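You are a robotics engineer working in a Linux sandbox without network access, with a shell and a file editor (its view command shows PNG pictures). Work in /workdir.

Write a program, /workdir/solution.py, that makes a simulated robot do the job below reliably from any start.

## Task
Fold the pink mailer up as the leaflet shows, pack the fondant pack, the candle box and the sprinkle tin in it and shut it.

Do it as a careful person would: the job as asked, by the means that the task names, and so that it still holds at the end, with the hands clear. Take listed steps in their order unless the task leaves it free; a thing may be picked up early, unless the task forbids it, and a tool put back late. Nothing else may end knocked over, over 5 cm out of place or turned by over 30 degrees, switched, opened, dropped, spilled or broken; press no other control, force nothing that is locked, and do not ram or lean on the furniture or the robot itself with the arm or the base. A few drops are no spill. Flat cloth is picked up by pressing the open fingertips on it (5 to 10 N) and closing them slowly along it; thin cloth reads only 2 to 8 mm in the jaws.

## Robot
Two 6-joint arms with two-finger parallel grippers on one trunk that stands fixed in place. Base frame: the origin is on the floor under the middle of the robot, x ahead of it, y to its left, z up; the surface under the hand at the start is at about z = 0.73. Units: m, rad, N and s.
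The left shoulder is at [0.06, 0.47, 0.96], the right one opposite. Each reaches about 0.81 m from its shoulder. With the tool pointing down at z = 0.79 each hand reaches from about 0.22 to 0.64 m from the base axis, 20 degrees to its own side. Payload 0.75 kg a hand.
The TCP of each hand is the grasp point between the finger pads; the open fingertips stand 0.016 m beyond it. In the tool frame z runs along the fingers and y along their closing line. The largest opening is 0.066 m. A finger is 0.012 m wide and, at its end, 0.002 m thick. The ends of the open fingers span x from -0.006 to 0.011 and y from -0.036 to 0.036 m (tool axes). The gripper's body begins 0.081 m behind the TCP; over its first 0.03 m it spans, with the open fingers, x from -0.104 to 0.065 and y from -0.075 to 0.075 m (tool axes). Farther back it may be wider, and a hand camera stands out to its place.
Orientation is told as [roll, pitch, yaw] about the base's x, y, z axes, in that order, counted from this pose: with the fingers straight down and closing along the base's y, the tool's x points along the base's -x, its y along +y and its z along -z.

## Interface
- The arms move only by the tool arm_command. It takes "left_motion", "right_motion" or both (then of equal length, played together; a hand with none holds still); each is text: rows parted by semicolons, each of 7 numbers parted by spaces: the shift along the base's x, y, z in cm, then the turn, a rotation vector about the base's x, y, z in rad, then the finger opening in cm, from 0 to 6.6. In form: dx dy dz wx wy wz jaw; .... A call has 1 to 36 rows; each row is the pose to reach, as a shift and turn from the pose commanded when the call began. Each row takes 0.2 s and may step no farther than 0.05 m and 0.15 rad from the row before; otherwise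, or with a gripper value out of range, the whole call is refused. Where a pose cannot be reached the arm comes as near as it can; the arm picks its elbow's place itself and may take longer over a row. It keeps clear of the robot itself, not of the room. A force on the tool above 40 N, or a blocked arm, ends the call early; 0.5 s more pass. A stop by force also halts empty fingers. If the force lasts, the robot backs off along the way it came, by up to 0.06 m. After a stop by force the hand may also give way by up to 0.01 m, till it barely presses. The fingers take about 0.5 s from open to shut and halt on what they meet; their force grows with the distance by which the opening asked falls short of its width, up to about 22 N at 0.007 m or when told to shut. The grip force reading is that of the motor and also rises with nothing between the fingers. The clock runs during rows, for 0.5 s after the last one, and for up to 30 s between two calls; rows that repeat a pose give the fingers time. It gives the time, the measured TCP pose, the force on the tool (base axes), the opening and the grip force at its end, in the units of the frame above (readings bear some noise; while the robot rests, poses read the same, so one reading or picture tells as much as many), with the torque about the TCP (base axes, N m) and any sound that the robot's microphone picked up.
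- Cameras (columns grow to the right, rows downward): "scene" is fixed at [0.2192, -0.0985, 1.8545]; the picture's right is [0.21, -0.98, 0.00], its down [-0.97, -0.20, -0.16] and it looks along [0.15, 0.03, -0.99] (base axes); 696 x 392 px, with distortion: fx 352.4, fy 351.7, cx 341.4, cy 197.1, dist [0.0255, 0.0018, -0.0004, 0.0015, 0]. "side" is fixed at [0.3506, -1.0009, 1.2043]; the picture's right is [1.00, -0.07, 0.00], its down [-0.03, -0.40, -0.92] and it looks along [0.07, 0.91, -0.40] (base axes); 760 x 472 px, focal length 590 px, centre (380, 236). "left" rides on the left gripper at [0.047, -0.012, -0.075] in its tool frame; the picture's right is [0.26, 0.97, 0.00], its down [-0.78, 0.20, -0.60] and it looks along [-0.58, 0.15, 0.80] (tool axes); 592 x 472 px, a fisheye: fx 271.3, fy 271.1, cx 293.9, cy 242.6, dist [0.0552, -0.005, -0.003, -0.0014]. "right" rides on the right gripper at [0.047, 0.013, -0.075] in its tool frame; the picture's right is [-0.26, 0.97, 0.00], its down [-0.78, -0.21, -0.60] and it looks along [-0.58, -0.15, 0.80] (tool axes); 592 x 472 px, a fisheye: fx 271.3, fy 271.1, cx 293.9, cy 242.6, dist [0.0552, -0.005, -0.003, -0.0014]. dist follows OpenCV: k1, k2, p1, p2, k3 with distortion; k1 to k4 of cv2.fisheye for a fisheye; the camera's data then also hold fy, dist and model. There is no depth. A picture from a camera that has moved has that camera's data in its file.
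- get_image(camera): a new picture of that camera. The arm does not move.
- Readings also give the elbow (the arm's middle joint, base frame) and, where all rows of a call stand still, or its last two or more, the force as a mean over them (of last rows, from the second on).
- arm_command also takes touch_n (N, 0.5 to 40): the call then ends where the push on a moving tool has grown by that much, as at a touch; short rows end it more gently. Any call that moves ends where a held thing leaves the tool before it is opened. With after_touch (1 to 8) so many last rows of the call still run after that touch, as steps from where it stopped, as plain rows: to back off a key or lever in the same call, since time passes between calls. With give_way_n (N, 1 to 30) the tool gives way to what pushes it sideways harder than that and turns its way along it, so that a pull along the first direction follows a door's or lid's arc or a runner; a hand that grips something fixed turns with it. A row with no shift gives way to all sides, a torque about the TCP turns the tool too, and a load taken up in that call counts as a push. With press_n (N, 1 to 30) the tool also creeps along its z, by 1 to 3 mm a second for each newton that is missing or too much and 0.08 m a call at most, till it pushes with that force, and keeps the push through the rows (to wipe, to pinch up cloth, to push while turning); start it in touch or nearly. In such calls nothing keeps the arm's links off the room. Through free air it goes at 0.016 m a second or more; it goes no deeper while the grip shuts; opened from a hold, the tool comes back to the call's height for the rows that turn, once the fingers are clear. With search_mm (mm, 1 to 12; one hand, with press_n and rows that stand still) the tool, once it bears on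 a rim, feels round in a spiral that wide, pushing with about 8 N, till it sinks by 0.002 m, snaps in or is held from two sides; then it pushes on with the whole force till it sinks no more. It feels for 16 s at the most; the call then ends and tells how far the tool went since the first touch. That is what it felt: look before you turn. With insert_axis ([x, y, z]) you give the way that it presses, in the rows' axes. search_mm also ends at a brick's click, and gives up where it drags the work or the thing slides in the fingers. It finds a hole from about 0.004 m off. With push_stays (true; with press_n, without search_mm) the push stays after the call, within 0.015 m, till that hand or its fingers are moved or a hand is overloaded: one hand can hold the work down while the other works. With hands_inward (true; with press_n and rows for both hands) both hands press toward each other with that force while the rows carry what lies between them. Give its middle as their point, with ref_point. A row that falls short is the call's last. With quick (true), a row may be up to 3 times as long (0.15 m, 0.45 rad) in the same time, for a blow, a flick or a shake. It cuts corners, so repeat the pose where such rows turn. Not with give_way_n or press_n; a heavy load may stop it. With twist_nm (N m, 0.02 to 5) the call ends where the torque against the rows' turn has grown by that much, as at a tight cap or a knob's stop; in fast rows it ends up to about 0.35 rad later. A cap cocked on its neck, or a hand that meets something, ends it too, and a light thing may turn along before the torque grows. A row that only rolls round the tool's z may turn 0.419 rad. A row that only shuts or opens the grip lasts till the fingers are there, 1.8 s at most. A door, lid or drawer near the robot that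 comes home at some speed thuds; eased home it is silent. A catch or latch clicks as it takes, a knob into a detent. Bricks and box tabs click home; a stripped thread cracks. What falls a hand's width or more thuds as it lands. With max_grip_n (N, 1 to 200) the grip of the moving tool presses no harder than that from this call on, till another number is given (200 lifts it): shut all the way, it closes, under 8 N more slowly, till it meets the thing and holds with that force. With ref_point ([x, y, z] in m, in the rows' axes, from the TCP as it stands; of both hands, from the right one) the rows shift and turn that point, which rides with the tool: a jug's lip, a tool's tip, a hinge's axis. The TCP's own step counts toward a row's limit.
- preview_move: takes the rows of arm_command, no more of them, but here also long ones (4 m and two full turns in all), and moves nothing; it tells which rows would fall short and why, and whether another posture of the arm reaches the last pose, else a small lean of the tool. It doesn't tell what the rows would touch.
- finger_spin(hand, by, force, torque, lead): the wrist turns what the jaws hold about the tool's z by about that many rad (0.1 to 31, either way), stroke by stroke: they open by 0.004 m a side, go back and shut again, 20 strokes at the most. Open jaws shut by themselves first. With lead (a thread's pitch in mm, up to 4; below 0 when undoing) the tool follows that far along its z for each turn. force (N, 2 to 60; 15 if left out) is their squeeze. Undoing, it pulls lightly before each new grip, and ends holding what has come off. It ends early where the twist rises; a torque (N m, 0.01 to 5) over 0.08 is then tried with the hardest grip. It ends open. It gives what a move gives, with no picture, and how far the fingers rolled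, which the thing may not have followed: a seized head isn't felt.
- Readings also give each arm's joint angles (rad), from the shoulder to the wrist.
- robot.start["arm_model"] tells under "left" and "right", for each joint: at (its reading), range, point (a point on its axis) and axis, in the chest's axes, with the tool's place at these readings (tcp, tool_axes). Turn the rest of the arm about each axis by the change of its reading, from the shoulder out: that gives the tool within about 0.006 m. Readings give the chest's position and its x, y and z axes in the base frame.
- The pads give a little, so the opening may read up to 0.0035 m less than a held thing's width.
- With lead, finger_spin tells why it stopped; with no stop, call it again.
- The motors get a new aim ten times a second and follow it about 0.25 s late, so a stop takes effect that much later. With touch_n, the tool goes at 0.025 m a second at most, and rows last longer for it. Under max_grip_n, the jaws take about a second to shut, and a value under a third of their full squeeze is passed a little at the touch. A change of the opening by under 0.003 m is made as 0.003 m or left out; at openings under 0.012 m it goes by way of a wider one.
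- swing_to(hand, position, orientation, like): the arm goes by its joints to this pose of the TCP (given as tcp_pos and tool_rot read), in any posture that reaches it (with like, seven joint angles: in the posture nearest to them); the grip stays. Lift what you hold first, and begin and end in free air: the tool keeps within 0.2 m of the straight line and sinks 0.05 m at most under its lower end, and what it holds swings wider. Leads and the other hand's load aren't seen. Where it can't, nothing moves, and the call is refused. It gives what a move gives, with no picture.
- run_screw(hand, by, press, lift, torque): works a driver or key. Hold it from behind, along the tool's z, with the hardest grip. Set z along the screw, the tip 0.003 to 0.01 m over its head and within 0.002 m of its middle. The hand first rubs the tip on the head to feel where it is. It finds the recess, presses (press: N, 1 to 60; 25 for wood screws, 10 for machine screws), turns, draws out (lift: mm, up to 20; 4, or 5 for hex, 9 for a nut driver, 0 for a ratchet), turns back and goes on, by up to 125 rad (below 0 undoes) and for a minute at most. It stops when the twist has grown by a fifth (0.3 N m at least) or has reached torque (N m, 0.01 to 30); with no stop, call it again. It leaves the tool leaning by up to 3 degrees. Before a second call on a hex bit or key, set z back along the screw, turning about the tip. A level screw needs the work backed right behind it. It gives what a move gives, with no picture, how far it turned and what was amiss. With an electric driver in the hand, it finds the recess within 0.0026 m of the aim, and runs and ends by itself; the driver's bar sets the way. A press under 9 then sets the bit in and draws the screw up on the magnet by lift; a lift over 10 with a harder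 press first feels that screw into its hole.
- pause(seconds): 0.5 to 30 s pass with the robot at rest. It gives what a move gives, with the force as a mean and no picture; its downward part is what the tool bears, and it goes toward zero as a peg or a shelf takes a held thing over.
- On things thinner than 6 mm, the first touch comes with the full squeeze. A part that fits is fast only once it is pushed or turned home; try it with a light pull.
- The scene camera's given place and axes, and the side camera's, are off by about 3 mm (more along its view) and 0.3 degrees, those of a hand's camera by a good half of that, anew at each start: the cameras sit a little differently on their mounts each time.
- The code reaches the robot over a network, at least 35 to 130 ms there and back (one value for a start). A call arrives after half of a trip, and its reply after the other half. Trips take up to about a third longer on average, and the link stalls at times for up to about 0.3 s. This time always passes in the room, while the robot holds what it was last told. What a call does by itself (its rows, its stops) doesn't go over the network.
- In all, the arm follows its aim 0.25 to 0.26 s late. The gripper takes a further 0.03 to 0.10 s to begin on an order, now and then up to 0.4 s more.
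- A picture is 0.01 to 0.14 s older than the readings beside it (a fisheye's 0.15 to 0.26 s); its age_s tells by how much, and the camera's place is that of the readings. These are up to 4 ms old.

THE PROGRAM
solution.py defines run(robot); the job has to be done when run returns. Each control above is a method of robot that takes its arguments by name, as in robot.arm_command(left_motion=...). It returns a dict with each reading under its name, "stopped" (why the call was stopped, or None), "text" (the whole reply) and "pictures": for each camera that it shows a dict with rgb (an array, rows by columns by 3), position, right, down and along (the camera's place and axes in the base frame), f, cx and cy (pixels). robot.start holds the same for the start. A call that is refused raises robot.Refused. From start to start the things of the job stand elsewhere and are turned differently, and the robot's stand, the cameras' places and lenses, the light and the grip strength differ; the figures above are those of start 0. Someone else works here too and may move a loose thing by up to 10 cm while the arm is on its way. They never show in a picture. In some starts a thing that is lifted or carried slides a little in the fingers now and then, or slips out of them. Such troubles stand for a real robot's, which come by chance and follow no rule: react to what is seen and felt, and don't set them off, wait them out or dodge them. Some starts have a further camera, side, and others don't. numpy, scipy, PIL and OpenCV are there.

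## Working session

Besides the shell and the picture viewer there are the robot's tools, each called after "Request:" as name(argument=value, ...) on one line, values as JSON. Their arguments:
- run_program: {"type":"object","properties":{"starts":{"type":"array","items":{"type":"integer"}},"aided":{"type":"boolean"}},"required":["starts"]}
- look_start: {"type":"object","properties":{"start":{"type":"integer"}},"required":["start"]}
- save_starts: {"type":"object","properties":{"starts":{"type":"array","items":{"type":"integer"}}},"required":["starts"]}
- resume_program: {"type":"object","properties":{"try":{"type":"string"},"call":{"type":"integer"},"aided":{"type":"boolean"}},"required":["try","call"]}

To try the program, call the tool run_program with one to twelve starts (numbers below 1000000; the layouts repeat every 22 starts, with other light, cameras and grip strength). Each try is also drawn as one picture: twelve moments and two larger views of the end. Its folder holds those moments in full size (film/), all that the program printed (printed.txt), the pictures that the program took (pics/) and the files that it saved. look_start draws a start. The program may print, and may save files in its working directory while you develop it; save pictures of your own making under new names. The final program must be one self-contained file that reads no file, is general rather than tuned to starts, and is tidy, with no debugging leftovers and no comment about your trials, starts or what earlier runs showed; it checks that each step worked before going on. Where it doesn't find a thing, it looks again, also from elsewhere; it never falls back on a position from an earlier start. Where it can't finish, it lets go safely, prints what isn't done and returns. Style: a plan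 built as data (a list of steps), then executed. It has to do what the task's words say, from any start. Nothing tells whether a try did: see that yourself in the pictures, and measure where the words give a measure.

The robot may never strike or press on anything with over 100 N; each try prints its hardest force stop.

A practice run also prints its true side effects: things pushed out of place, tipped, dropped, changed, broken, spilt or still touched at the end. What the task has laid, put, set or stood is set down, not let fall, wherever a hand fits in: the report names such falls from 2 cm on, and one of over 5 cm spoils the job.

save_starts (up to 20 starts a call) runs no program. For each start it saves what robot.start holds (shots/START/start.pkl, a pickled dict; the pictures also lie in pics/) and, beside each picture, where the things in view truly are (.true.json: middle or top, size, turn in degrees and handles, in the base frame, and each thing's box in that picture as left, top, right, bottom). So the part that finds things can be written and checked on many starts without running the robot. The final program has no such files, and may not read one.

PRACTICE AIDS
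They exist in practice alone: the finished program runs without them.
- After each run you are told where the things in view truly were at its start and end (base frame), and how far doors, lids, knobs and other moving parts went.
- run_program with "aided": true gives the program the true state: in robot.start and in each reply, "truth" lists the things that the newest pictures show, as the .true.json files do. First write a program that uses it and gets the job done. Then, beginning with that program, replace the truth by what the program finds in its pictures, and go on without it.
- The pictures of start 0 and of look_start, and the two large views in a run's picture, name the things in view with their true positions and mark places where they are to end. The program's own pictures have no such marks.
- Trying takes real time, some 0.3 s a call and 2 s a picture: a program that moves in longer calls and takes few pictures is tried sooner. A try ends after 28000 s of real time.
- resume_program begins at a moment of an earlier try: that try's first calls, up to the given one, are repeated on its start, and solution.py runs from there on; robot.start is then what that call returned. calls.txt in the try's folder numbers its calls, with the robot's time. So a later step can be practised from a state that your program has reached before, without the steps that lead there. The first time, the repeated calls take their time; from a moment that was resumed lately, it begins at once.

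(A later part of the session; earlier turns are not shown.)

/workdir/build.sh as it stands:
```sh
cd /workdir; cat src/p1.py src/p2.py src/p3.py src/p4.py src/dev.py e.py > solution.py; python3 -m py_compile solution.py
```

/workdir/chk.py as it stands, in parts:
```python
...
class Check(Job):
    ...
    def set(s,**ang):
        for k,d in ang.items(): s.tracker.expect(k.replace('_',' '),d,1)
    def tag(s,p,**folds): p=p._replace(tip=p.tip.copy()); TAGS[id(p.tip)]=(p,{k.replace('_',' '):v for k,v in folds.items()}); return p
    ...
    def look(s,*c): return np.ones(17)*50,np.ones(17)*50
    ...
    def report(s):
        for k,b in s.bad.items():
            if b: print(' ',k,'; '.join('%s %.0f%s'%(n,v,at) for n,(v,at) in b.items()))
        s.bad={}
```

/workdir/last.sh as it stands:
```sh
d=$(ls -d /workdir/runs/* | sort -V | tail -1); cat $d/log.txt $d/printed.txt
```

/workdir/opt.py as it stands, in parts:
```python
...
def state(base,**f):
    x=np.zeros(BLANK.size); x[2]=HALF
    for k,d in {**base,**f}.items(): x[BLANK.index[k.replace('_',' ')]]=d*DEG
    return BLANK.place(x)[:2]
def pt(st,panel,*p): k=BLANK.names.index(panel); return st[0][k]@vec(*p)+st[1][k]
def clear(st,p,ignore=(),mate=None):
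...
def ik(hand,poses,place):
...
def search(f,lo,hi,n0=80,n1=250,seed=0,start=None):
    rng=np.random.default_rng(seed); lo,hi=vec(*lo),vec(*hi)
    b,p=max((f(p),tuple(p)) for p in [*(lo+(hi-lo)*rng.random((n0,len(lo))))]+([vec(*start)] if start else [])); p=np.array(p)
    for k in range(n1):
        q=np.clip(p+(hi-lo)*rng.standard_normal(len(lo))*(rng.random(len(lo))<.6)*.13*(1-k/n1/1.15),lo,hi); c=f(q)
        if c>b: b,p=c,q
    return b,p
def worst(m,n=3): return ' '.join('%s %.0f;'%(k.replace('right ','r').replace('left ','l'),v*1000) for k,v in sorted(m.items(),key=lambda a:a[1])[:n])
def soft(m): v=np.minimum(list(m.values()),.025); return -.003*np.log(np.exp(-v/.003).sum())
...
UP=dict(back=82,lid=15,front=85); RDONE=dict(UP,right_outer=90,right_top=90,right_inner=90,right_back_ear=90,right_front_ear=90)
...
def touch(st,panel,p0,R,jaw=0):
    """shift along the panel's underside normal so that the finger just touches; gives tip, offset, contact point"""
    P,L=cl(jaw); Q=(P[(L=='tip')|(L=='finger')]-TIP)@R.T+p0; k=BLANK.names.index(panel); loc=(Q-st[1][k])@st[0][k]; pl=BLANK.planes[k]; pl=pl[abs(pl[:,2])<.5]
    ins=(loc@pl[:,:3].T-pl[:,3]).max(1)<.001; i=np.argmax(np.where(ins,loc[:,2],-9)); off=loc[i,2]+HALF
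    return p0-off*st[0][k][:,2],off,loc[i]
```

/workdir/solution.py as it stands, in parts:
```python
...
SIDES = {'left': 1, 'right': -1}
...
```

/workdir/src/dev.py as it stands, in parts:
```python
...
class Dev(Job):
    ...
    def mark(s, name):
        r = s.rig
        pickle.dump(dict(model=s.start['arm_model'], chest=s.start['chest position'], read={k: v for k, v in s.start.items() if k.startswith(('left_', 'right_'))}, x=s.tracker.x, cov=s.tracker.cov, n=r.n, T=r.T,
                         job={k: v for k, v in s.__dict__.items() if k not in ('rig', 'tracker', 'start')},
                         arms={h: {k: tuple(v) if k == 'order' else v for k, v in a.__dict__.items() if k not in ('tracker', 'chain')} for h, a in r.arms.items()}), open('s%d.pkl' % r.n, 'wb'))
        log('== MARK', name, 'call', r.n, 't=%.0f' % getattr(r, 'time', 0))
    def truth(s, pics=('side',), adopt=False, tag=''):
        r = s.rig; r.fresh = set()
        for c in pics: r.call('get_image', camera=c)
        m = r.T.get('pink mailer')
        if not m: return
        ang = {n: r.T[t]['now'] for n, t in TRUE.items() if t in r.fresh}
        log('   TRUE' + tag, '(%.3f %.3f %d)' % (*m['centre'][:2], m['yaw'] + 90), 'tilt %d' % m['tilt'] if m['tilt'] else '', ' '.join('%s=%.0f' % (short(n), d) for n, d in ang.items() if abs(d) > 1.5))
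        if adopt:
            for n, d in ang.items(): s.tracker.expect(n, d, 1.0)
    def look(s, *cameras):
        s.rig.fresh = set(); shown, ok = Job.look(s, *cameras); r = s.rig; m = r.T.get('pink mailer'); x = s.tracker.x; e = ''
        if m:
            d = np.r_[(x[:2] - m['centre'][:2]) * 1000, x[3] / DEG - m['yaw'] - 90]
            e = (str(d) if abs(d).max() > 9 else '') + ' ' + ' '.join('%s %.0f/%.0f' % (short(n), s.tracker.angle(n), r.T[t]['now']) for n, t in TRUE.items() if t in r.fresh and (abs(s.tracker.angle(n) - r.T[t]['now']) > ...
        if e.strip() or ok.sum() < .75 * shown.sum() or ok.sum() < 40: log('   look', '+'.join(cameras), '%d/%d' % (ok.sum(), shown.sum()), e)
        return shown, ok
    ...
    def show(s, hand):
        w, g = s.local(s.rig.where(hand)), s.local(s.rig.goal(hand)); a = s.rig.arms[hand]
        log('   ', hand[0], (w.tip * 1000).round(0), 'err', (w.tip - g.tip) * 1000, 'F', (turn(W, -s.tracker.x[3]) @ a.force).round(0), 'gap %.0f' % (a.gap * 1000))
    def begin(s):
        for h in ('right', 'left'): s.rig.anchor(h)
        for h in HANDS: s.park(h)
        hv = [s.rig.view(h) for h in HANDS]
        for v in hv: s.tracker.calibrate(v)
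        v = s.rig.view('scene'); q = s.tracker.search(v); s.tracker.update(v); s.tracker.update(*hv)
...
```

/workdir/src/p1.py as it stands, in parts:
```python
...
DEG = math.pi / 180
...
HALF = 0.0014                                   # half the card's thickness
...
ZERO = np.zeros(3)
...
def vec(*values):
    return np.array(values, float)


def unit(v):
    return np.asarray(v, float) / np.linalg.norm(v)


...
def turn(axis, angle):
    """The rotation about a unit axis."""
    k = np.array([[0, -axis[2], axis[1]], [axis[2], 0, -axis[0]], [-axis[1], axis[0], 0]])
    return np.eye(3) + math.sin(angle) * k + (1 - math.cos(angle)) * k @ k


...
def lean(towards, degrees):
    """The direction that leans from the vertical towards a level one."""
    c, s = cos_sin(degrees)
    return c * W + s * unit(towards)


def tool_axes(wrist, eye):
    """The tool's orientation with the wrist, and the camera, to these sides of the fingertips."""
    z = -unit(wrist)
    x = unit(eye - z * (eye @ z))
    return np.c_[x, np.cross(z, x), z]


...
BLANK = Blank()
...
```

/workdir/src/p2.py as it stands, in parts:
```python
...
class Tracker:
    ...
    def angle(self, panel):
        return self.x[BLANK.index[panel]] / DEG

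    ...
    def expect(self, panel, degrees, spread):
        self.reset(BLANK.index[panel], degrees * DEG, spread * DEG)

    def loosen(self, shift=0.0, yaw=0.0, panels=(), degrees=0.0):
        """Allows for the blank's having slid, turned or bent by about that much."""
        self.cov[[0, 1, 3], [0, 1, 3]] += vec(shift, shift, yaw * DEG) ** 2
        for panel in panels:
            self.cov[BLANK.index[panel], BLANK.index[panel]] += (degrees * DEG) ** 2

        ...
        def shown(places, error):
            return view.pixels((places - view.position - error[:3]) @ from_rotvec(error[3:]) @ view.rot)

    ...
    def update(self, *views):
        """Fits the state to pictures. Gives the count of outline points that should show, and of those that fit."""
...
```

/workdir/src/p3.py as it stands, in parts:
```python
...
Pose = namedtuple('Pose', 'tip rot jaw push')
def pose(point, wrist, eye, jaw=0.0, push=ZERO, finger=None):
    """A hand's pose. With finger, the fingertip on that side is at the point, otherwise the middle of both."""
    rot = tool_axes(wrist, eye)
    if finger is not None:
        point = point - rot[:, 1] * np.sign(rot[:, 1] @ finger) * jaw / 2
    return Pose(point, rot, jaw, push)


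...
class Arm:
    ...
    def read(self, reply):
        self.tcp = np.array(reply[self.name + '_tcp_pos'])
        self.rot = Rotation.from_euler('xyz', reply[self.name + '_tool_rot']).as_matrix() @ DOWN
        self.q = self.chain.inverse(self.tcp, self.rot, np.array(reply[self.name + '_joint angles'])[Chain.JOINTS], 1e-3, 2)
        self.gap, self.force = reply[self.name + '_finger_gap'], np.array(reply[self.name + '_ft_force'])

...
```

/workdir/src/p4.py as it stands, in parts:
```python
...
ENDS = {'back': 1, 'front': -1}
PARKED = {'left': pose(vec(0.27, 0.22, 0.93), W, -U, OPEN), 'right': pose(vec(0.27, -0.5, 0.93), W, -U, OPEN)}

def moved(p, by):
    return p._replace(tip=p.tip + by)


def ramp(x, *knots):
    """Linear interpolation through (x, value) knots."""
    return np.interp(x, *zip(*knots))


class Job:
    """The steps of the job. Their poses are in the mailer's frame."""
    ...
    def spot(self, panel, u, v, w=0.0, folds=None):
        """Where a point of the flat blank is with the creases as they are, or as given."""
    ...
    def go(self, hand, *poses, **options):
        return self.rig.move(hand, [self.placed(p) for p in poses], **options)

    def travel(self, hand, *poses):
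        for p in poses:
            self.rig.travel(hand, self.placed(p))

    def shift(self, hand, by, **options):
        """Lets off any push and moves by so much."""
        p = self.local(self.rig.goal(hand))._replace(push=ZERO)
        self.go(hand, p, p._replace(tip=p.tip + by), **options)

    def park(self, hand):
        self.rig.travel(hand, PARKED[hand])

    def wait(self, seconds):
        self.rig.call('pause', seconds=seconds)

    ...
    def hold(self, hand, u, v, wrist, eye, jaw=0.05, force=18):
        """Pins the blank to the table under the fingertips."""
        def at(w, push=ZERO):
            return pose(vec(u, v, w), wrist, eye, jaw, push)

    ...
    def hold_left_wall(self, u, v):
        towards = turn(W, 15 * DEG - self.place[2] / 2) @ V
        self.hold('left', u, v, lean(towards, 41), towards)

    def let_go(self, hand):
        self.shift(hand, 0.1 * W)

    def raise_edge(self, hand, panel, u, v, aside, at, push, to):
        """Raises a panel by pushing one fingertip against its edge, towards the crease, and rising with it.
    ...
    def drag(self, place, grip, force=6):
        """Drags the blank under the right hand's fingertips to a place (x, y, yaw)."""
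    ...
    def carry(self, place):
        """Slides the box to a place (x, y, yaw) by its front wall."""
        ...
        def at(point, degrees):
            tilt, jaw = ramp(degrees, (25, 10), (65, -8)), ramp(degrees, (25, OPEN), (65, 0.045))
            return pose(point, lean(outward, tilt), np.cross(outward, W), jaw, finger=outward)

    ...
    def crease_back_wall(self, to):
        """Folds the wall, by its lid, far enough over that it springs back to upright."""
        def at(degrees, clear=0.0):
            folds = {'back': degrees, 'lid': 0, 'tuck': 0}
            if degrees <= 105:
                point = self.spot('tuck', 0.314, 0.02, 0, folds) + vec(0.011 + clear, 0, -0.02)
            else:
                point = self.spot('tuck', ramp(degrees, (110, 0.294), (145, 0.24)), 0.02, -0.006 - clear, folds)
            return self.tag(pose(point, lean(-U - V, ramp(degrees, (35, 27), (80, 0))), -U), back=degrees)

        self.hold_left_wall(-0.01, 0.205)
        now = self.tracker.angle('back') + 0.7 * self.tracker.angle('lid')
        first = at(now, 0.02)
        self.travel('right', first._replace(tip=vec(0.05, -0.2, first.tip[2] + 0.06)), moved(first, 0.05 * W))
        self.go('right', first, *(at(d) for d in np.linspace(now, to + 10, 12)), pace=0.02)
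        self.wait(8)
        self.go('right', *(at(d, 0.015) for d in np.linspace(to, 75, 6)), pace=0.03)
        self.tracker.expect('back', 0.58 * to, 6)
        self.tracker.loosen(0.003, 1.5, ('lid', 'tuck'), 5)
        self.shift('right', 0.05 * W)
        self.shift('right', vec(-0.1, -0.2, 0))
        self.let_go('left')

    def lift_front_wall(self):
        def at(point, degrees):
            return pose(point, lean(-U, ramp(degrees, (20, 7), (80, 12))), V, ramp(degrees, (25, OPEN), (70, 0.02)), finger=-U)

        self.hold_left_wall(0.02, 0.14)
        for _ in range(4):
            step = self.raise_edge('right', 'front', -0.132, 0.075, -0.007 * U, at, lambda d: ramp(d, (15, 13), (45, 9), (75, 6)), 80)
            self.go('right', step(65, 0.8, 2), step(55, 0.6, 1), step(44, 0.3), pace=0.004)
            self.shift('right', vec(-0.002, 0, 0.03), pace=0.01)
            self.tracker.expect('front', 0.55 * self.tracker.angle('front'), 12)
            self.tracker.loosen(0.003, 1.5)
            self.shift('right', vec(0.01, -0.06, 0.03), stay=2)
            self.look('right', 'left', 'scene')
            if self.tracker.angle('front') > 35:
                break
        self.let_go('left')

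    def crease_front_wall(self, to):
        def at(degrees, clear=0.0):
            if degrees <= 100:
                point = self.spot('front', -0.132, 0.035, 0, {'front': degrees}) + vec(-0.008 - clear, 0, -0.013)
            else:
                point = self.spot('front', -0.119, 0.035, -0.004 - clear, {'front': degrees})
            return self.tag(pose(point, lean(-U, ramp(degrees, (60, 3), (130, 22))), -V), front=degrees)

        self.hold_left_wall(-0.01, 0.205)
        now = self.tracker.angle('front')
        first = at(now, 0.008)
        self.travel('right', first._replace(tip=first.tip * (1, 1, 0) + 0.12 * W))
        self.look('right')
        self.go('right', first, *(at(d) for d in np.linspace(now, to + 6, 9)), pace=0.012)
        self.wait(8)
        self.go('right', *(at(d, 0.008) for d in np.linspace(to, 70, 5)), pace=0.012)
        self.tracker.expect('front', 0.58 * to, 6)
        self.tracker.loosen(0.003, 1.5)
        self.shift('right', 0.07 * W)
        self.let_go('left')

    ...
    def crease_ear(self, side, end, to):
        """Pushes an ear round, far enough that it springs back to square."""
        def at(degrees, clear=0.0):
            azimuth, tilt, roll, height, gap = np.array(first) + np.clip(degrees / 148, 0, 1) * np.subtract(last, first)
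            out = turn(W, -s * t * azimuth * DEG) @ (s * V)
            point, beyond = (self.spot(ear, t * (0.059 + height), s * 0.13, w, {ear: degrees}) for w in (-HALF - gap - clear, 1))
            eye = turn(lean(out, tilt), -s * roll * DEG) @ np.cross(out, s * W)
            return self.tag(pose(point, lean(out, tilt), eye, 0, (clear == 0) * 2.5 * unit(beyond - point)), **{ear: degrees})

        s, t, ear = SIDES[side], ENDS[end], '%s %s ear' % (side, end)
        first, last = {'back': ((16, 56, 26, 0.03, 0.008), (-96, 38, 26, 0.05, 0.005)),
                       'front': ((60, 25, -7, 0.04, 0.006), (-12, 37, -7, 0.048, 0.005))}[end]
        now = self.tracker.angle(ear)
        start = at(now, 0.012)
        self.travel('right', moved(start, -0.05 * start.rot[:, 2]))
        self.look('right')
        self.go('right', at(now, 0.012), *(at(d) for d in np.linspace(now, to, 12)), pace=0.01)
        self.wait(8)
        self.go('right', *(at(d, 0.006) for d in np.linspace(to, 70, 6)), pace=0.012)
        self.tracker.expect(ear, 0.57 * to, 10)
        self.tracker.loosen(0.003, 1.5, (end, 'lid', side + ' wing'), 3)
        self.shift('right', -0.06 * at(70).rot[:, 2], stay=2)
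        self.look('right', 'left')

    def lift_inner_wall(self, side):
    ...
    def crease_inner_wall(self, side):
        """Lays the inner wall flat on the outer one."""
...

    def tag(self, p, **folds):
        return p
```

```bash
cd /workdir; python3 - <<'E'
s=open('src/p4.py').read()
a=s.index("        first, last = {'back'"); b=s.index("        now = self.tracker.angle(ear)")
s=s[:a]+"""        first, last = {'back': ((3, 57, 228, 0.034, 0.008), (-18, 64, 184, 0.038, 0.004)),
                       'front': ((5, 47, 35, 0.042, 0.008), (0, 57, -5, 0.036, 0.005))}[end]
"""+s[b:]
s=s.replace('''    def let_go(self, hand):''','''    def hold_floor(self):
        self.hold('left', -0.015, -0.005, lean(-V, 13), U, 0.046)

    def let_go(self, hand):''')
open('src/p4.py','w').write(s)
E
cat > c1.py <<'E'
from chk import *
for c,side in (((.38,-.27,0),'right'),((.315,-.115,203),'left')):
    j=Check(*c,back=82,lid=15,front=85); print(c)
    try:
        if side=='right': j.hold_left_wall(0,.14)
        else:
            j.set(right_outer=90,right_top=90,right_inner=90,right_back_ear=90,right_front_ear=90); j.hold_floor()
        j.crease_ear(side,'back',148); j.crease_ear(side,'front',148); j.lift_inner_wall(side); j.crease_inner_wall(side)
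    except Failed as e: print(e)
    j.report()
E
time python3 c1.py
cat > e.py <<'E'
STATE = '037_start4/s158.pkl'
def script(j):
    j.rig.verbose = False
    j.carry(vec(.38, -.27, 0)); j.truth(); j.hold_left_wall(0, .14); j.mark('held')
    j.watch = ('right back ear', 'right front ear')
    for end in ('back', 'front'):
        j.crease_ear('right', end, 148); j.truth(); j.mark(end + ' ear')
    j.watch = ('right outer', 'right top', 'right inner')
    j.lift_inner_wall('right'); j.truth(); j.mark('inner lifted')
    j.crease_inner_wall('right'); j.truth(); j.mark('inner creased')
E
python3 - <<'E'
s=open('/workdir/src/dev.py').read()
s=s.replace("    def begin(s):","""    def wait(s, t):
        Job.wait(s, t); s.truth(tag='@wait'); s.show('right')
    def begin(s):""")
open('/workdir/src/dev.py','w').write(s)
E
sh build.sh
```

```text
(0.38, -0.27, 0)
  crease_ear:271 r plate-d405 7
  crease_ear:273 r right back ear/finger 4 @0; plate-d405 3 @0
  lift_inner_wall:288 r right inner/tip -0
(0.315, -0.115, 203)
  hold:79 l tuck/eye 4
  hold:81 l tuck/eye 5
  hold:82 l LIMIT1 4
  crease_ear:273 r left back ear/finger 4 @0
  lift_inner_wall:288 r left inner/tip -0
real	0m4.994s
user	0m4.952s
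sys	0m0.180s
```

```bash
cd /workdir; sed -i 's/vec(.38, -.27, 0)/vec(.405, -.265, 0)/' e.py; sh build.sh
```

```text
(no output)
```

Request:
resume_program(try="037_start4", call=158, aided=true)

```text
start 4: the program ran to its end; ended at 413 s after 66 calls; force stops 0; side effects: kit box left side is still touched; picture: runs/038_start4/film.png
truly, at the start (base frame, m): pink mailer middle [0.371, -0.265, 0.731], turned -89.0 degrees; fondant pack middle [0.588, 0.151, 0.746], turned 8.0 degrees; pink mailer inside top [0.375, -0.265, 0.733], turned -89.0 degrees; candle box middle [0.568, 0.239, 0.746], turned 17.0 degrees; sprinkle tin middle [0.609, 0.063, 0.746], turned 13.0 degrees; pink mailer back wall middle [0.467, -0.263, 0.731], turned to 0.0 degrees (shut 90.0, open 0.0); pink mailer left outer wall middle [0.369, -0.135, 0.731], turned to -0.0 degrees (shut 90.0, open 0.0); pink mailer left back ear middle [0.463, -0.147, 0.731], turned to 0.0 degrees (shut 90.0, open 0.0); pink mailer left wall top middle [0.368, -0.095, 0.731], turned to 0.0 degrees (shut 90.0, open 0.0); pink mailer front wall middle [0.276, -0.267, 0.731], turned to -0.0 degrees (shut 90.0, open 0.0); pink mailer left front ear middle [0.275, -0.151, 0.731], turned to -0.0 degrees (shut 90.0, open 0.0); pink mailer left inner wall middle [0.367, -0.056, 0.731], turned to 0.0 degrees (shut 90.0, open 0.0); pink mailer lid middle [0.561, -0.261, 0.731], turned to 0.0 degrees (shut 90.0, open 0.0); pink mailer left lid wing middle [0.558, -0.152, 0.731], turned to 0.0 degrees (shut 90.0, open 0.0); pink mailer right back ear middle [0.468, -0.379, 0.731], turned to 0.0 degrees (shut 90.0, open 0.0); pink mailer right outer wall middle [0.374, -0.395,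 0.731], turned to 0.0 degrees (shut 90.0, open 0.0)
truly, at the end (base frame, m): pink mailer middle [0.431, -0.265, 0.732], turned -83.0 degrees; fondant pack middle [0.592, 0.154, 0.746], turned 9.0 degrees; pink mailer inside top [0.435, -0.264, 0.733], turned -83.0 degrees; candle box middle [0.569, 0.241, 0.746], turned 19.0 degrees; sprinkle tin middle [0.614, 0.067, 0.746], turned 14.0 degrees; pink mailer left wall top middle [0.411, -0.096, 0.731], turned to 0.5 degrees (shut 90.0, open 0.0); pink mailer left outer wall middle [0.416, -0.135, 0.731], turned to -0.0 degrees (shut 90.0, open 0.0); pink mailer left inner wall middle [0.406, -0.057, 0.732], turned to 0.1 degrees (shut 90.0, open 0.0); pink mailer left front ear middle [0.354, -0.156, 0.766], turned to -3.9 degrees (shut 90.0, open 0.0); pink mailer left back ear middle [0.491, -0.14, 0.763], turned to 1.4 degrees (shut 90.0, open 0.0); pink mailer right inner wall middle [0.45, -0.427, 0.768], turned to 92.1 degrees (shut 90.0, open 0.0); pink mailer right wall top middle [0.45, -0.433, 0.732], turned to 12.4 degrees (shut 90.0, open 0.0); pink mailer left lid wing middle [0.523, -0.144, 0.852], turned to -1.1 degrees (shut 90.0, open 0.0); pink mailer right front ear middle [0.384, -0.387, 0.767], turned to 1.9 degrees (shut 90.0, open 0.0); pink mailer front wall middle [0.369, -0.272, 0.768], turned to 85.0 degrees (shut 90.0, open 0.0); pink mailer right outer wall middle [0.446, -0.394, 0.732], turned to -0.0 degrees (shut 90.0, open 0.0)
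truly, parts that move: pink mailer back wall turns from 90 (shut) to 0 (open) degrees: 0 at the start, 0 to 82 on the way, 62.6 at the end; pink mailer left outer wall turns from 90 (shut) to 0 (open) degrees: -0 at the start, -0 to 0.2 on the way, -0 at the end; pink mailer left back ear turns from 90 (shut) to 0 (open) degrees: 0 at the start, -2.2 to 1.5 on the way, 1.4 at the end; pink mailer left wall top turns from 90 (shut) to 0 (open) degrees: 0 at the start, -0.1 to 0.5 on the way, 0.5 at the end; pink mailer front wall turns from 90 (shut) to 0 (open) degrees: -0 at the start, -0 to 144.2 on the way, 85 at the end; pink mailer left front ear turns from 90 (shut) to 0 (open) degrees: -0 at the start, -17.2 to 0.6 on the way, -3.9 at the end; pink mailer left inner wall turns from 90 (shut) to 0 (open) degrees: 0 at the start, 0 to 0.2 on the way, 0.1 at the end; pink mailer lid turns from 90 (shut) to 0 (open) degrees: 0 at the start, 0 to 30.4 on the way, 14.8 at the end
```

```bash
cd /workdir; sh last.sh
```

```text
   look right 72/77  front 85/85 back 82/81 lfe 0/-5 lbe -1/2 rfe -0/-5
   look right+scene 245/365  front 83/82 back 82/79 lfe 0/-5 rfe -0/-5
   TRUE (0.407 -0.263 0)  front=82 back=79 lid=15 lfe=-5 rfe=-5
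   look left 143/241  front 82/82 back 82/79 lfe 0/-5 lbe -1/1 rfe -0/-5
== MARK held call 172 t=308
   look right 77/161  lfe 0/-5 lbe -1/1 rbe -0/-1
   TRUE@wait (0.408 -0.264 0)  back=62 lfe=-5 rfe=-5 rbe=138
    r [ 42. -58.  41.] err [ 2.6  0.5 -1.5] F [-2. -2.  3.] gap 0
   look right+left 183/440  lfe 0/-5 lbe -1/1 rfe -0/-5 rbe 87/81
   TRUE (0.408 -0.264 0)  lfe=-5 rfe=-5 rbe=81
== MARK back ear call 182 t=330
   look right 90/137  lfe 0/-5 lbe -1/1 rfe -0/-5
   TRUE@wait (0.421 -0.265 4)  front=112 lfe=-3 rfe=4 rbe=81
    r [-42. -57.  38.] err [-4.2  2.9 -2.4] F [ 1. -2.  1.] gap 0
   look right+left 101/420 [-10.8   3.1  -2.7] lfe 0/-4 lbe -1/1 rfe 84/2 rbe 86/81
   TRUE (0.423 -0.266 4)  lfe=-4 rfe=2 rbe=81
== MARK front ear call 193 t=354
   look right 37/139 [-11.2   3.   -2.8] lfe 0/-4 lbe -1/1 rfe 84/2 rbe 86/81 ro -0/-0 rt 0/1 ri 0/1
   look right 23/118 [-11.4   3.   -2.8] lfe 0/-4 lbe -1/1 rfe 84/2 rbe 87/81 ro -0/-0 rt 0/1 ri 0/1
   look right 97/182  lfe 0/-4 lbe -1/1 rfe 83/2 ro -0/-0 rt 0/5 ri 76/75
   TRUE@wait (0.423 -0.265 4)  lfe=-4 rfe=2 rbe=81 rt=5 ri=77
    r [ -30. -174.   76.] err [-1.1  2.7  2.7] F [ 0. -5.  6.] gap 20
   look right+left+scene 407/729  back 78/63 lfe -0/-4 lbe -1/1 rfe 82/2 rt 2/-0 ri 36/41
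   TRUE (0.431 -0.265 7)  front=85 back=63 lfe=-4 rfe=2 ri=41
== MARK inner lifted call 214 t=390
   TRUE@wait (0.431 -0.265 7)  front=85 lfe=-4 rfe=2 rbe=81 rt=26 ri=154
    r [ -12. -120.   10.] err [ 3.2 -2.8  0.4] F [-5. -2. 12.] gap 0
   look right+left+scene 389/684  lfe -0/-4 lbe -1/1 rfe 82/2 ro -1/-0 rt 18/12 ri 87/92
   TRUE (0.431 -0.265 7)  front=85 lfe=-4 rfe=2 rt=12 ri=92
== MARK inner creased call 224 t=412
```

```bash
cd /workdir
cat > o2.py <<'E'
from opt import *
end=sys.argv[1]; t=ENDS[end]
UP.update(back=90,front=90,lid=10); RDONE.update(UP)
CFG={'right':([(.405,-.27,-4),(.405,-.27,6)],UP,None),'left':([(.315,-.115,198),(.315,-.115,207)],RDONE,MATE)}
def f(p,show=False,sides=('right','left')):
    K=np.reshape(p,(3,5)); M={}; pen=0; info=[]
    for side in sides:
        s=SIDES[side]; ear='%s %s ear'%(side,end); places,base,mate=CFG[side]; poses=[]
        if end=='front': base={**base,side+' back ear':85,'back':78}
        for e in (0,30,60,90,120,148):
            az,le,ro,h,rho=[np.interp(e,(0,60,148),c) for c in K.T]; st=state(base,**{ear:e,end:90+ramp(e,(0,0),(25,5),(70,2),(148,-14))}); out=turn(W,-s*t*az*DEG)@(s*V); w=lean(out,le)
            R=tool_axes(w,turn(w,-s*ro*DEG)@np.cross(out,s*W)); tip,off,c=touch(st,ear,pt(st,ear,t*(.059+h),s*(.09+rho),0),R); q=Pose(tip,R,0,ZERO); poses.append(q)
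            for kk,v in clear(st,q,[ear],mate).items(): M[kk]=min(M.get(kk,1),v)
            ratio=(abs(c[0])-.059)/(abs(c[1])-.09)
            pen+=.03*max(ratio-(.5 if e<50 else .75),0); info.append('o%.0f h%.0f r%.0f'%(off*1e3,(abs(c[0])-.059)*1e3,(abs(c[1])-.09)*1e3))
        for pl in places:
            for kk,v in ik('right',[moved(poses[0],-.04*poses[0].rot[:,2])]+poses,pl).items(): M[side[0]+kk]=min(M.get(side[0]+kk,1),v)
    if show: print(end,np.round(K,3).tolist(),'\n     ',worst(M,6),'\n     ',' | '.join(info[:6]))
    return soft(M)-pen/6/len(sides)-1e-5*abs(np.diff(K[:,:3],axis=0)).sum()
if end=='back': starts=[(10,48,228,.022,.046, -5,56,210,.028,.044, -18,64,184,.036,.042),(15,40,200,.018,.046, -5,52,190,.026,.044, -18,62,184,.032,.044)]
else: starts=[(10,35,30,.018,.046, 5,45,15,.024,.044, 0,55,-5,.03,.042),(10,30,90,.018,.046, 5,35,90,.022,.044, 0,40,90,.028,.042)]
for st in starts:
    st=vec(*st); d=np.tile([25,18,40,.012,.003],3)
    f(search(f,st-d,st+d,0,420,start=list(st))[1],True); sys.stdout.flush()
E
export OMP_NUM_THREADS=1 OPENBLAS_NUM_THREADS=1; time (python3 o2.py back > o_b.txt & python3 o2.py front > o_f.txt; wait); cat o_b.txt o_f.txt
```

```text
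back [[10.039, 52.548, 222.572, 0.023, 0.046], [1.112, 55.508, 212.601, 0.022, 0.043], [-10.521, 60.622, 174.626, 0.025, 0.044]] 
      table 9; rwing/d405 9; lwing/d405 9; rfront ear/eye 11; lfront ear/eye 11; rwing/rail 17; 
      o9 h27 r54 | o5 h22 r48 | o3 h22 r48 | o3 h26 r39 | o4 h27 r40 | o5 h27 r41
back [[12.729, 51.64, 228.758, 0.013, 0.048], [-1.719, 55.263, 212.492, 0.022, 0.042], [-11.345, 63.188, 177.448, 0.028, 0.044]] 
      table 8; rwing/d405 10; lwing/d405 10; rfront ear/eye 10; lfront ear/eye 10; rwing/rail 18; 
      o7 h14 r54 | o5 h17 r49 | o4 h22 r47 | o3 h27 r39 | o4 h29 r40 | o5 h31 r41
front [[-7.242, 43.865, 38.265, 0.017, 0.049], [11.537, 39.749, 9.032, 0.024, 0.042], [-1.598, 40.337, -5.597, 0.03, 0.044]] 
      front/finger 15; lback ear/tip 21; rback ear/tip 21; rback ear/eye 21; lback ear/eye 21; mate 22; 
      o13 h26 r56 | o6 h21 r48 | o5 h26 r45 | o3 h27 r38 | o5 h30 r40 | o6 h33 r44
front [[6.43, 36.387, 126.616, 0.01, 0.046], [25.393, 36.547, 94.324, 0.024, 0.043], [-8.956, 46.505, 92.017, 0.029, 0.042]] 
      front/finger 17; mate 20; rback ear/finger 21; lback ear/finger 21; table 21; rwing/rail 23; 
      o10 h19 r56 | o4 h20 r42 | o5 h27 r45 | o5 h29 r42 | o5 h31 r43 | o4 h33 r44
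real	1m6.882s
user	2m6.742s
sys	0m0.303s
```

```bash
cd /workdir; python3 - <<'E'
s=open('src/p4.py').read()
a=s.index("            azimuth, tilt, roll, height, gap = "); b=s.index("        now = self.tracker.angle(ear)")
s=s[:a]+"""            azimuth, tilt, roll, height, gap = (np.interp(degrees, (0, 60, 148), row) for row in EAR_STROKES[end])
            out = turn(W, -s * t * azimuth * DEG) @ (s * V)
            folds = {ear: degrees, end: wall + (clear == 0) * ramp(degrees, (0, 0), (25, 5), (70, 2), (148, -14))}
            point, beyond = (self.spot(ear, t * (0.059 + height), s * 0.135, w, folds) for w in (-HALF - gap - clear, 1))
            eye = turn(lean(out, tilt), -s * roll * DEG) @ np.cross(out, s * W)
            return self.tag(pose(point, lean(out, tilt), eye, 0, (clear == 0) * 2.5 * unit(beyond - point)), **folds)

        s, t, ear, wall = SIDES[side], ENDS[end], '%s %s ear' % (side, end), self.tracker.angle(end)
"""+s[b:]
s=s.replace("PARKED = {","""EAR_STROKES = {         # the hand's azimuth, tilt and roll, the tip's height and its gap to the ear, at 0, 60 and 148 degrees
    'back': ((11, 0, -11), (52, 55, 62), (225, 212, 176), (0.02, 0.022, 0.027), (0.007, 0.003, 0.004)),
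    'front': ((8, 8, 0), (40, 40, 42), (25, 10, -5), (0.015, 0.022, 0.028), (0.007, 0.003, 0.004))}
PARKED = {""")
s=s.replace("""        self.go('right', *(at(d, 0.006) for d in np.linspace(to, 70, 6)), pace=0.012)
        self.tracker.expect(ear, 0.57 * to, 10)
        self.tracker.loosen(0.003, 1.5, (end, 'lid', side + ' wing'), 3)
""","""        wall -= 12
        self.go('right', *(at(d, 0.006) for d in np.linspace(to, 70, 6)), pace=0.012)
        self.tracker.expect(ear, 0.57 * to, 10)
        self.tracker.expect(end, wall, 6)
        self.tracker.loosen(0.003, 1.5, ('lid', side + ' wing'), 3)
""")
s=s.replace("""                point = self.spot('tuck', ramp(degrees, (110, 0.294), (145, 0.24)), 0.02, -0.006 - clear, folds)
            return self.tag(pose(point, lean(-U - V, ramp(degrees, (35, 27), (80, 0))), -U), back=degrees)
""","""                point = self.spot('tuck', ramp(degrees, (108, 0.294), (128, 0.19), (150, 0.12)), 0.02, -0.005 - clear, folds)
            wrist = unit(lean(-U - V, ramp(degrees, (35, 27), (80, 0))) + ramp(degrees, (95, 0), (125, 0.35), (160, 0)) * U)
            return self.tag(pose(point, wrist, -U, 0, (clear == 0) * ramp(degrees, (130, 0), (150, -4)) * W), back=degrees)
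""")
s=s.replace("np.linspace(now, to + 10, 12)), pace=0.02)","np.linspace(now, to, 20)), pace=0.02)")
s=s.replace("np.linspace(to, 75, 6)), pace=0.03)","np.linspace(to, 80, 12)), pace=0.03)")
s=s.replace("""        self.shift('right', vec(-0.1, -0.2, 0))
""","")
s=s.replace("lean(-U, ramp(degrees, (60, 3), (130, 22))), -V), front=degrees)","lean(-U, ramp(degrees, (60, 3), (130, 26))), -V, 0, push), front=degrees)")
s=s.replace("""-0.004 - clear, {'front': degrees})
""","""-0.004 - clear, {'front': degrees})
            push = (clear == 0) * ramp(degrees, (130, 0), (150, -4)) * W
""")
s=s.replace("np.linspace(now, to + 6, 9)","np.linspace(now, to, 11)").replace("np.linspace(to, 70, 5)), pace=0.012)\n        self.tracker.expect('front'","np.linspace(to, 80, 6)), pace=0.012)\n        self.tracker.expect('front'")
open('src/p4.py','w').write(s)
s=open('src/p2.py').read()
s=s.replace("""        for panel in panels:
            self.cov[BLANK.index[panel], BLANK.index[panel]] += (degrees * DEG) ** 2""","""        for panel, i in BLANK.index.items():
            self.cov[i, i] += ((degrees if panel in panels else 1) * DEG) ** 2""")
open('src/p2.py','w').write(s)
E
cat > c1.py <<'E'
from chk import *
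j=Check(.405,-.27,0,back=22); j.crease_back_wall(160); j.set(back=93,lid=10); j.lift_front_wall(); j.crease_front_wall(160); j.report()
for c,side in (((.405,-.27,0),'right'),((.315,-.115,203),'left')):
    j=Check(*c,back=90,lid=10,front=90); print(c)
    try:
        if side=='right': j.hold_left_wall(0,.14)
        else:
            j.set(right_outer=90,right_top=90,right_inner=90,right_back_ear=90,right_front_ear=90); j.hold_floor()
        j.crease_ear(side,'back',148); j.crease_ear(side,'front',148)
    except Failed as e: print(e)
    j.report()
E
time python3 c1.py
```

```text
Traceback (most recent call last):
  File "/workdir/c1.py", line 2, in <module>
    j=Check(.405,-.27,0,back=22); j.crease_back_wall(160); j.set(back=93,lid=10); j.lift_front_wall(); j.crease_front_wall(160); j.report()
                                  ~~~~~~~~~~~~~~~~~~^^^^^
  File "p4", line 211, in crease_back_wall
  File "p4", line 58, in travel
    if m.min()<.1: note('LIMIT%d'%m.argmin(),m.min()/DEG)
        ^^^^^^^^^^^^^^^^^^^^^^^^^^^^^^^^^^^^^
  File "p3", line 209, in travel
chk.Failed: the right arm cannot reach [ 0.73 -0.25  0.86]

real	0m1.235s
user	0m1.136s
sys	0m0.089s
```

```bash
cd /workdir; sed -i 's/j=Check(.405,-.27,0,back=22); j.crease_back_wall(160); j.set(back=93,lid=10); j.lift_front_wall(); j.crease_front_wall(160)/j=Check(.366,-.27,0,back=22); j.crease_back_wall(154); j.set(back=90,lid=10); j.tracker.x[0]=.405; j.lift_front_wall(); j.crease_front_wall(156)/' c1.py; python3 c1.py
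```

```text
  hold:84 l q5 14; left wing/d405 -1; LIMIT1 6
  hold:85 l q5 13; LIMIT1 4; left wing/d405 -1
  crease_back_wall:212 r tuck/finger -1 @22
  crease_back_wall:218 l q5 13
  raise_edge:122 r front/tip 1
  raise_edge:124 r front/tip 3
  lift_front_wall:228 r front/tip -0
  lift_front_wall:235 l LIMIT1 4; left wing/d405 -1
  crease_front_wall:251 r plate-rail 9 @24
(0.405, -0.27, 0)
  crease_ear:276 r right back ear/finger 5 @0; table 12 @148; right front ear/finger 1 @0
(0.315, -0.115, 203)
  hold:82 l tuck/eye -1; lid/eye -1
  hold:84 l lid/eye -1; tuck/eye -1; tuck/forearm 5
  hold:85 l LIMIT1 4; lid/eye 1
  crease_ear:276 r left back ear/finger 5 @0; table 12 @148; left front ear/finger 1 @0
```

```bash
cd /workdir; python3 - <<'E'
s=open('src/p4.py').read()
s=s.replace("self.hold_left_wall(0.02, 0.14)","self.hold_left_wall(-0.005, 0.14)")
s=s.replace("self.hold('left', -0.015, -0.005, lean(-V, 13), U, 0.046)","self.hold('left', -0.02, -0.005, lean(-V - 0.4 * U, 14), U, 0.046)")
s=s.replace('''    def tag(self, p, **folds):''','''    def lift_outer_wall(self, side):
        def at(point, degrees):
            return pose(point + 0.002 * out, lean(out - 0.3 * U, ramp(degrees, (20, 28), (80, 35))), U)

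        out, outer = SIDES[side] * V, side + ' outer'
        step = self.raise_edge('right', outer, -0.015, 0.1745 * out[1], 0.009 * out, at, lambda d: ramp(d, (15, 11), (45, 8), (75, 4)), 92)
        self.go('right', step(75, 0.8, 2), step(62, 0.6, 1), step(50, 0.3), pace=0.004)
        self.shift('right', 0.012 * out + 0.02 * W, pace=0.01)
        self.tracker.expect(outer, 50, 10)
        self.tracker.loosen(0.003, 1.5, (side + ' top', side + ' inner'), 8)
        self.shift('right', 0.03 * out + 0.04 * W, stay=2)
        self.look('right', 'left', 'scene')

    def roll_wall_over(self, side):
        """Takes the ridge between the fingers, sets it upright and squeezes the inner wall down beside the outer."""
        def at(degrees, depth, tilt, jaw, clear=0.0, push=0.0):
            ridge = self.spot(outer, -0.01, 0.173 * out[1], -HALF, {outer: degrees})
            return self.tag(pose(ridge - depth * W + clear * out, lean(out, tilt), U, jaw, -push * out, out), **{outer: degrees})

        out, outer = SIDES[side] * V, side + ' outer'
        now = self.tracker.angle(outer)
        self.travel('right', at(now, -0.06, 28, 0.05, 0.004))
        self.look('right')
        self.go('right', at(now, 0.014, 28, 0.05, 0.004), pace=0.01, stay=1)
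        self.go('right', *(at(d, ramp(d, (now, 0.014), (91, 0.028)), 25, 0.05, push=2) for d in np.linspace(now + 5, 91, 5)), pace=0.005)
        self.probe()
        self.go('right', at(91, 0.05, 20, 0.04, push=1), pace=0.005, stay=1)
        self.probe()
        self.let_go('left')
        self.go('right', at(90, 0.052, 0, 0.028), pace=0.005, stay=1)
        self.probe()
        pinch = pose(vec(-0.01, 0.09 * out[1], 0.028), W, U)
        self.go('right', pinch._replace(jaw=0.02), pinch, stay=3)
        self.probe()
        self.go('right', pinch._replace(push=-10 * W), stay=3)
        self.probe()
        self.go('right', pinch, pinch._replace(jaw=0.03), stay=3)
        self.probe()
        self.shift('right', 0.08 * W, stay=1)

    def probe(self):
        pass

    def tag(self, p, **folds):''')
open('src/p4.py','w').write(s)
s=open('/workdir/src/dev.py').read()
s=s.replace("    def begin(s):","""    def probe(s): s.truth(('side', 'right'), tag='@probe'); s.show('right')
    def begin(s):""")
s=s.replace("Job.wait(s, t); s.truth(tag='@wait'); s.show('right')","Job.wait(s, t); s.truth(tag='@wait')")
s=s.replace("(abs(s.tracker.angle(n) - r.T[t]['now']) > 2.5 or n in s.watch)","(abs(s.tracker.angle(n) - r.T[t]['now']) > 4 or n in s.watch)")
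s=s.replace("if e.strip() or ok.sum() < .75 * shown.sum() or ok.sum() < 40:","if e.strip() or ok.sum() < .6 * shown.sum() or ok.sum() < 30:")
s=s.replace("for n, d in ang.items() if abs(d) > 1.5))","for n, d in ang.items() if abs(d) > 5))")
open('/workdir/src/dev.py','w').write(s)
E
cat > c1.py <<'E'
from chk import *
for c,side in (((.405,-.27,0),'right'),((.315,-.115,203),'left')):
    j=Check(*c,back=76,lid=10,front=76); print(c)
    j.set(**{side+'_'+k:v for k,v in dict(back_ear=85,front_ear=85,top=12,inner=92).items()})
    try:
        if side=='right': j.hold_left_wall(0,.14)
        else:
            j.set(right_outer=90,right_top=90,right_inner=90,right_back_ear=90,right_front_ear=90); j.hold_floor()
        j.lift_outer_wall(side); j.roll_wall_over(side)
    except Failed as e: print(e)
    j.report()
E
python3 c1.py
cat > e.py <<'E'
STATE = '036_start4/s87.pkl'
def script(j):
    j.rig.verbose = False
    j.crease_back_wall(154); j.park('right'); j.look('scene', 'right', 'left'); j.truth()
    j.drag(vec(.41, -.27, 0), (-.02, 0, lean(-U, 10), U)); j.truth()
    j.lift_front_wall(); j.truth()
    j.crease_front_wall(156); j.look('scene', 'right', 'left'); j.truth(); j.mark('front creased')
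    j.carry(vec(.405, -.27, 0)); j.hold_left_wall(-.005, .14); j.mark('held')
    for end in ('back', 'front'):
        j.crease_ear('right', end, 150); j.truth(('side', 'scene'), adopt=True); j.mark(end + ' ear')
    if j.tracker.angle('right front ear') < 60: return
    j.lift_inner_wall('right'); j.truth()
    j.crease_inner_wall('right'); j.truth(adopt=True); j.mark('inner creased')
    j.lift_outer_wall('right'); j.truth(adopt=True); j.mark('outer lifted')
    j.roll_wall_over('right'); j.truth(); j.mark('rolled')
E
sh build.sh
```

```text
(0.405, -0.27, 0)
  raise_edge:122 r right top/tip 5; right inner/tip 4
  raise_edge:124 r right top/tip 4; right inner/tip 3
  lift_outer_wall:329 r right top/tip 1; right inner/tip 3
  roll_wall_over:346 r right front ear/tip 0 @91
  roll_wall_over:348 r right front ear/tip -1 @91; right inner/finger -1 @91
  roll_wall_over:351 r LIMIT5 -25 @90; right front ear/tip -1 @90; right outer/finger 1 @90; right inner/finger -1 @90; right front ear/finger -1 @90; right top/finger 2 @90
  roll_wall_over:354 r LIMIT5 -23; right front ear/finger 4; right outer/tip -1; right top/finger 0; right inner/finger -1; right front ear/tip -1
  roll_wall_over:356 r LIMIT5 -23; right front ear/tip -1; right outer/tip -1; right top/finger 0; right inner/finger -1
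  roll_wall_over:358 r LIMIT5 -23; right front ear/tip -1; right outer/tip -1; right top/finger 0; right inner/finger -1
  roll_wall_over:360 r LIMIT5 -23; right inner/finger -1; right inner/tip -1
(0.315, -0.115, 203)
  hold:84 l LIMIT1 5
  hold:85 l LIMIT1 4; right outer/rail 5; right top/rail 5; right inner/rail 6
  raise_edge:122 r left top/tip 5; left inner/tip 4
  raise_edge:124 r left top/tip 4; left inner/tip 3
  lift_outer_wall:329 r left top/tip 1; left inner/tip 3
  roll_wall_over:346 r left front ear/tip 0 @91; hands finger-rail 3 @91
  roll_wall_over:348 r hands finger-rail 5 @91; left front ear/tip -1 @91; left inner/finger -1 @91
  roll_wall_over:350 l LIMIT1 4; hands rail-finger 8; left inner/finger -1; right outer/rail 5; right top/rail 5; right inner/rail 6; hands rail-rail 2; left inner/tip -1; hands finger-rail 9
  roll_wall_over:351 r hands rail-finger 1 @90; left front ear/tip -1 @90; left outer/finger 1 @90; left inner/finger -1 @90; forearm 5 @90; left front ear/finger -1 @90; left top/finger 2 @90
  roll_wall_over:354 r hands rail-finger 2; forearm 14; left front ear/finger 4; left outer/tip -1; left top/finger 0; left inner/finger -1; left front ear/tip -1
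  roll_wall_over:356 r hands rail-finger 2; forearm 14; left front ear/tip -1; left outer/tip -1; left top/finger 0; left inner/finger -1
  roll_wall_over:358 r hands rail-finger 2; forearm 14; left front ear/tip -1; left outer/tip -1; left top/finger 0; left inner/finger -1
  roll_wall_over:360 r hands rail-finger 0; forearm 14; left inner/finger -1; left inner/tip -1; hands rail-rail 2
```

```bash
cd /workdir; cat > c2.py <<'E'
from chk import *
for a in (-25,-12,0,12):
    j=Check(.405,-.27,a,back=76,lid=10,front=76); side='right'; R={}
    oc=j.check
    def ck(key,h,p,tag,dq):
        if h=='right' and (tag or 'roll' in key): R.setdefault(key.split(':')[0],[]).append(j.rig.arms[h].aim[3:].copy())
    j.check=ck
    j.crease_ear(side,'back',148); j.crease_ear(side,'front',148); j.lift_inner_wall(side); j.crease_inner_wall(side); j.lift_outer_wall(side); j.roll_wall_over(side)
    print(a,' '.join('%s q5>%.1f q6 %.1f..%.1f |'%(k[:11],np.min(v,0)[1],np.min(v,0)[2],np.max(v,0)[2]) for k,v in R.items()))
print(j.rig.arms['right'].chain.limits.T)
E
python3 c2.py
```

```text
-25 crease_ear q5>0.6 q6 -1.9..2.0 | raise_edge q5>0.3 q6 -3.1..2.2 | lift_inner_ q5>0.5 q6 -3.1..-3.1 | crease_inne q5>0.3 q6 1.4..2.8 | lift_outer_ q5>0.4 q6 2.1..2.2 | roll_wall_o q5>0.4 q6 2.6..4.0 |Traceback (most recent call last):
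  File "/workdir/c2.py", line 8, in <module>
    j.crease_ear(side,'back',148); j.crease_ear(side,'front',148); j.lift_inner_wall(side); j.crease_inner_wall(side); j.lift_outer_wall(side); j.roll_wall_over(side)
                                                                   ~~~~~~~~~~~~~~~~~^^^^^^
  File "p4", line 291, in lift_inner_wall
  File "p4", line 115, in raise_edge
  File "p4", line 58, in travel
    if m.min()<.1: note('LIMIT%d'%m.argmin(),m.min()/DEG)
        ^^^^^^^^^^^^^^^^^^^^^^^^^^^^^^^^^^^^^
  File "p3", line 209, in travel
chk.Failed: the right arm cannot reach [ 0.35 -0.48  0.8 ]
```

```bash
cd /workdir; cat > c2.py <<'E'
from chk import *
for c,side in (((.39,-.27,32),'right'),((.38,-.27,42),'right'),((.315,-.115,203),'left')):
    j=Check(*c,back=90,lid=10,front=90); R={}
    oc=j.check
    def ck(key,h,p,tag,dq):
        oc(key,h,p,tag,dq)
        if h=='right' and (tag or 'roll' in key): R.setdefault(key.split(':')[0],[]).append(j.rig.arms[h].aim[3:].copy())
    j.check=ck
    if side=='right': j.hold_left_wall(0,.14)
    else: j.set(right_outer=90,right_top=90,right_inner=90,right_back_ear=90,right_front_ear=90); j.hold_floor()
    j.crease_ear(side,'back',148); j.crease_ear(side,'front',148); j.lift_inner_wall(side); j.crease_inner_wall(side); j.lift_outer_wall(side); j.roll_wall_over(side)
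    print(c,' '.join('%s q5>%.1f q6 %.1f..%.1f |'%(k[:11],np.min(v,0)[1],np.min(v,0)[2],np.max(v,0)[2]) for k,v in R.items()))
    j.bad={k:{n:v for n,v in b.items() if not(n.endswith(('/tip','/finger')) and n.startswith(side)) and not (side=='left' and n.startswith(('hands','forearm')))} for k,b in j.bad.items()}; j.report()
E
python3 c2.py; grep -n "def hold_left_wall" -A3 src/p4.py
```

```text
88:    def hold_left_wall(self, u, v):
89-        towards = turn(W, 15 * DEG - self.place[2] / 2) @ V
90-        self.hold('left', u, v, lean(towards, 41), towards)
91-Traceback (most recent call last):
  File "/workdir/c2.py", line 11, in <module>
    j.crease_ear(side,'back',148); j.crease_ear(side,'front',148); j.lift_inner_wall(side); j.crease_inner_wall(side); j.lift_outer_wall(side); j.roll_wall_over(side)
    ~~~~~~~~~~~~^^^^^^^^^^^^^^^^^
  File "p4", line 274, in crease_ear
  File "p4", line 58, in travel
    if m.min()<.1: note('LIMIT%d'%m.argmin(),m.min()/DEG)
        ^^^^^^^^^^^^^^^^^^^^^^^^^^^^^^^^^^^^^
  File "p3", line 209, in travel
chk.Failed: the right arm cannot reach [ 0.56 -0.37  0.78]
```

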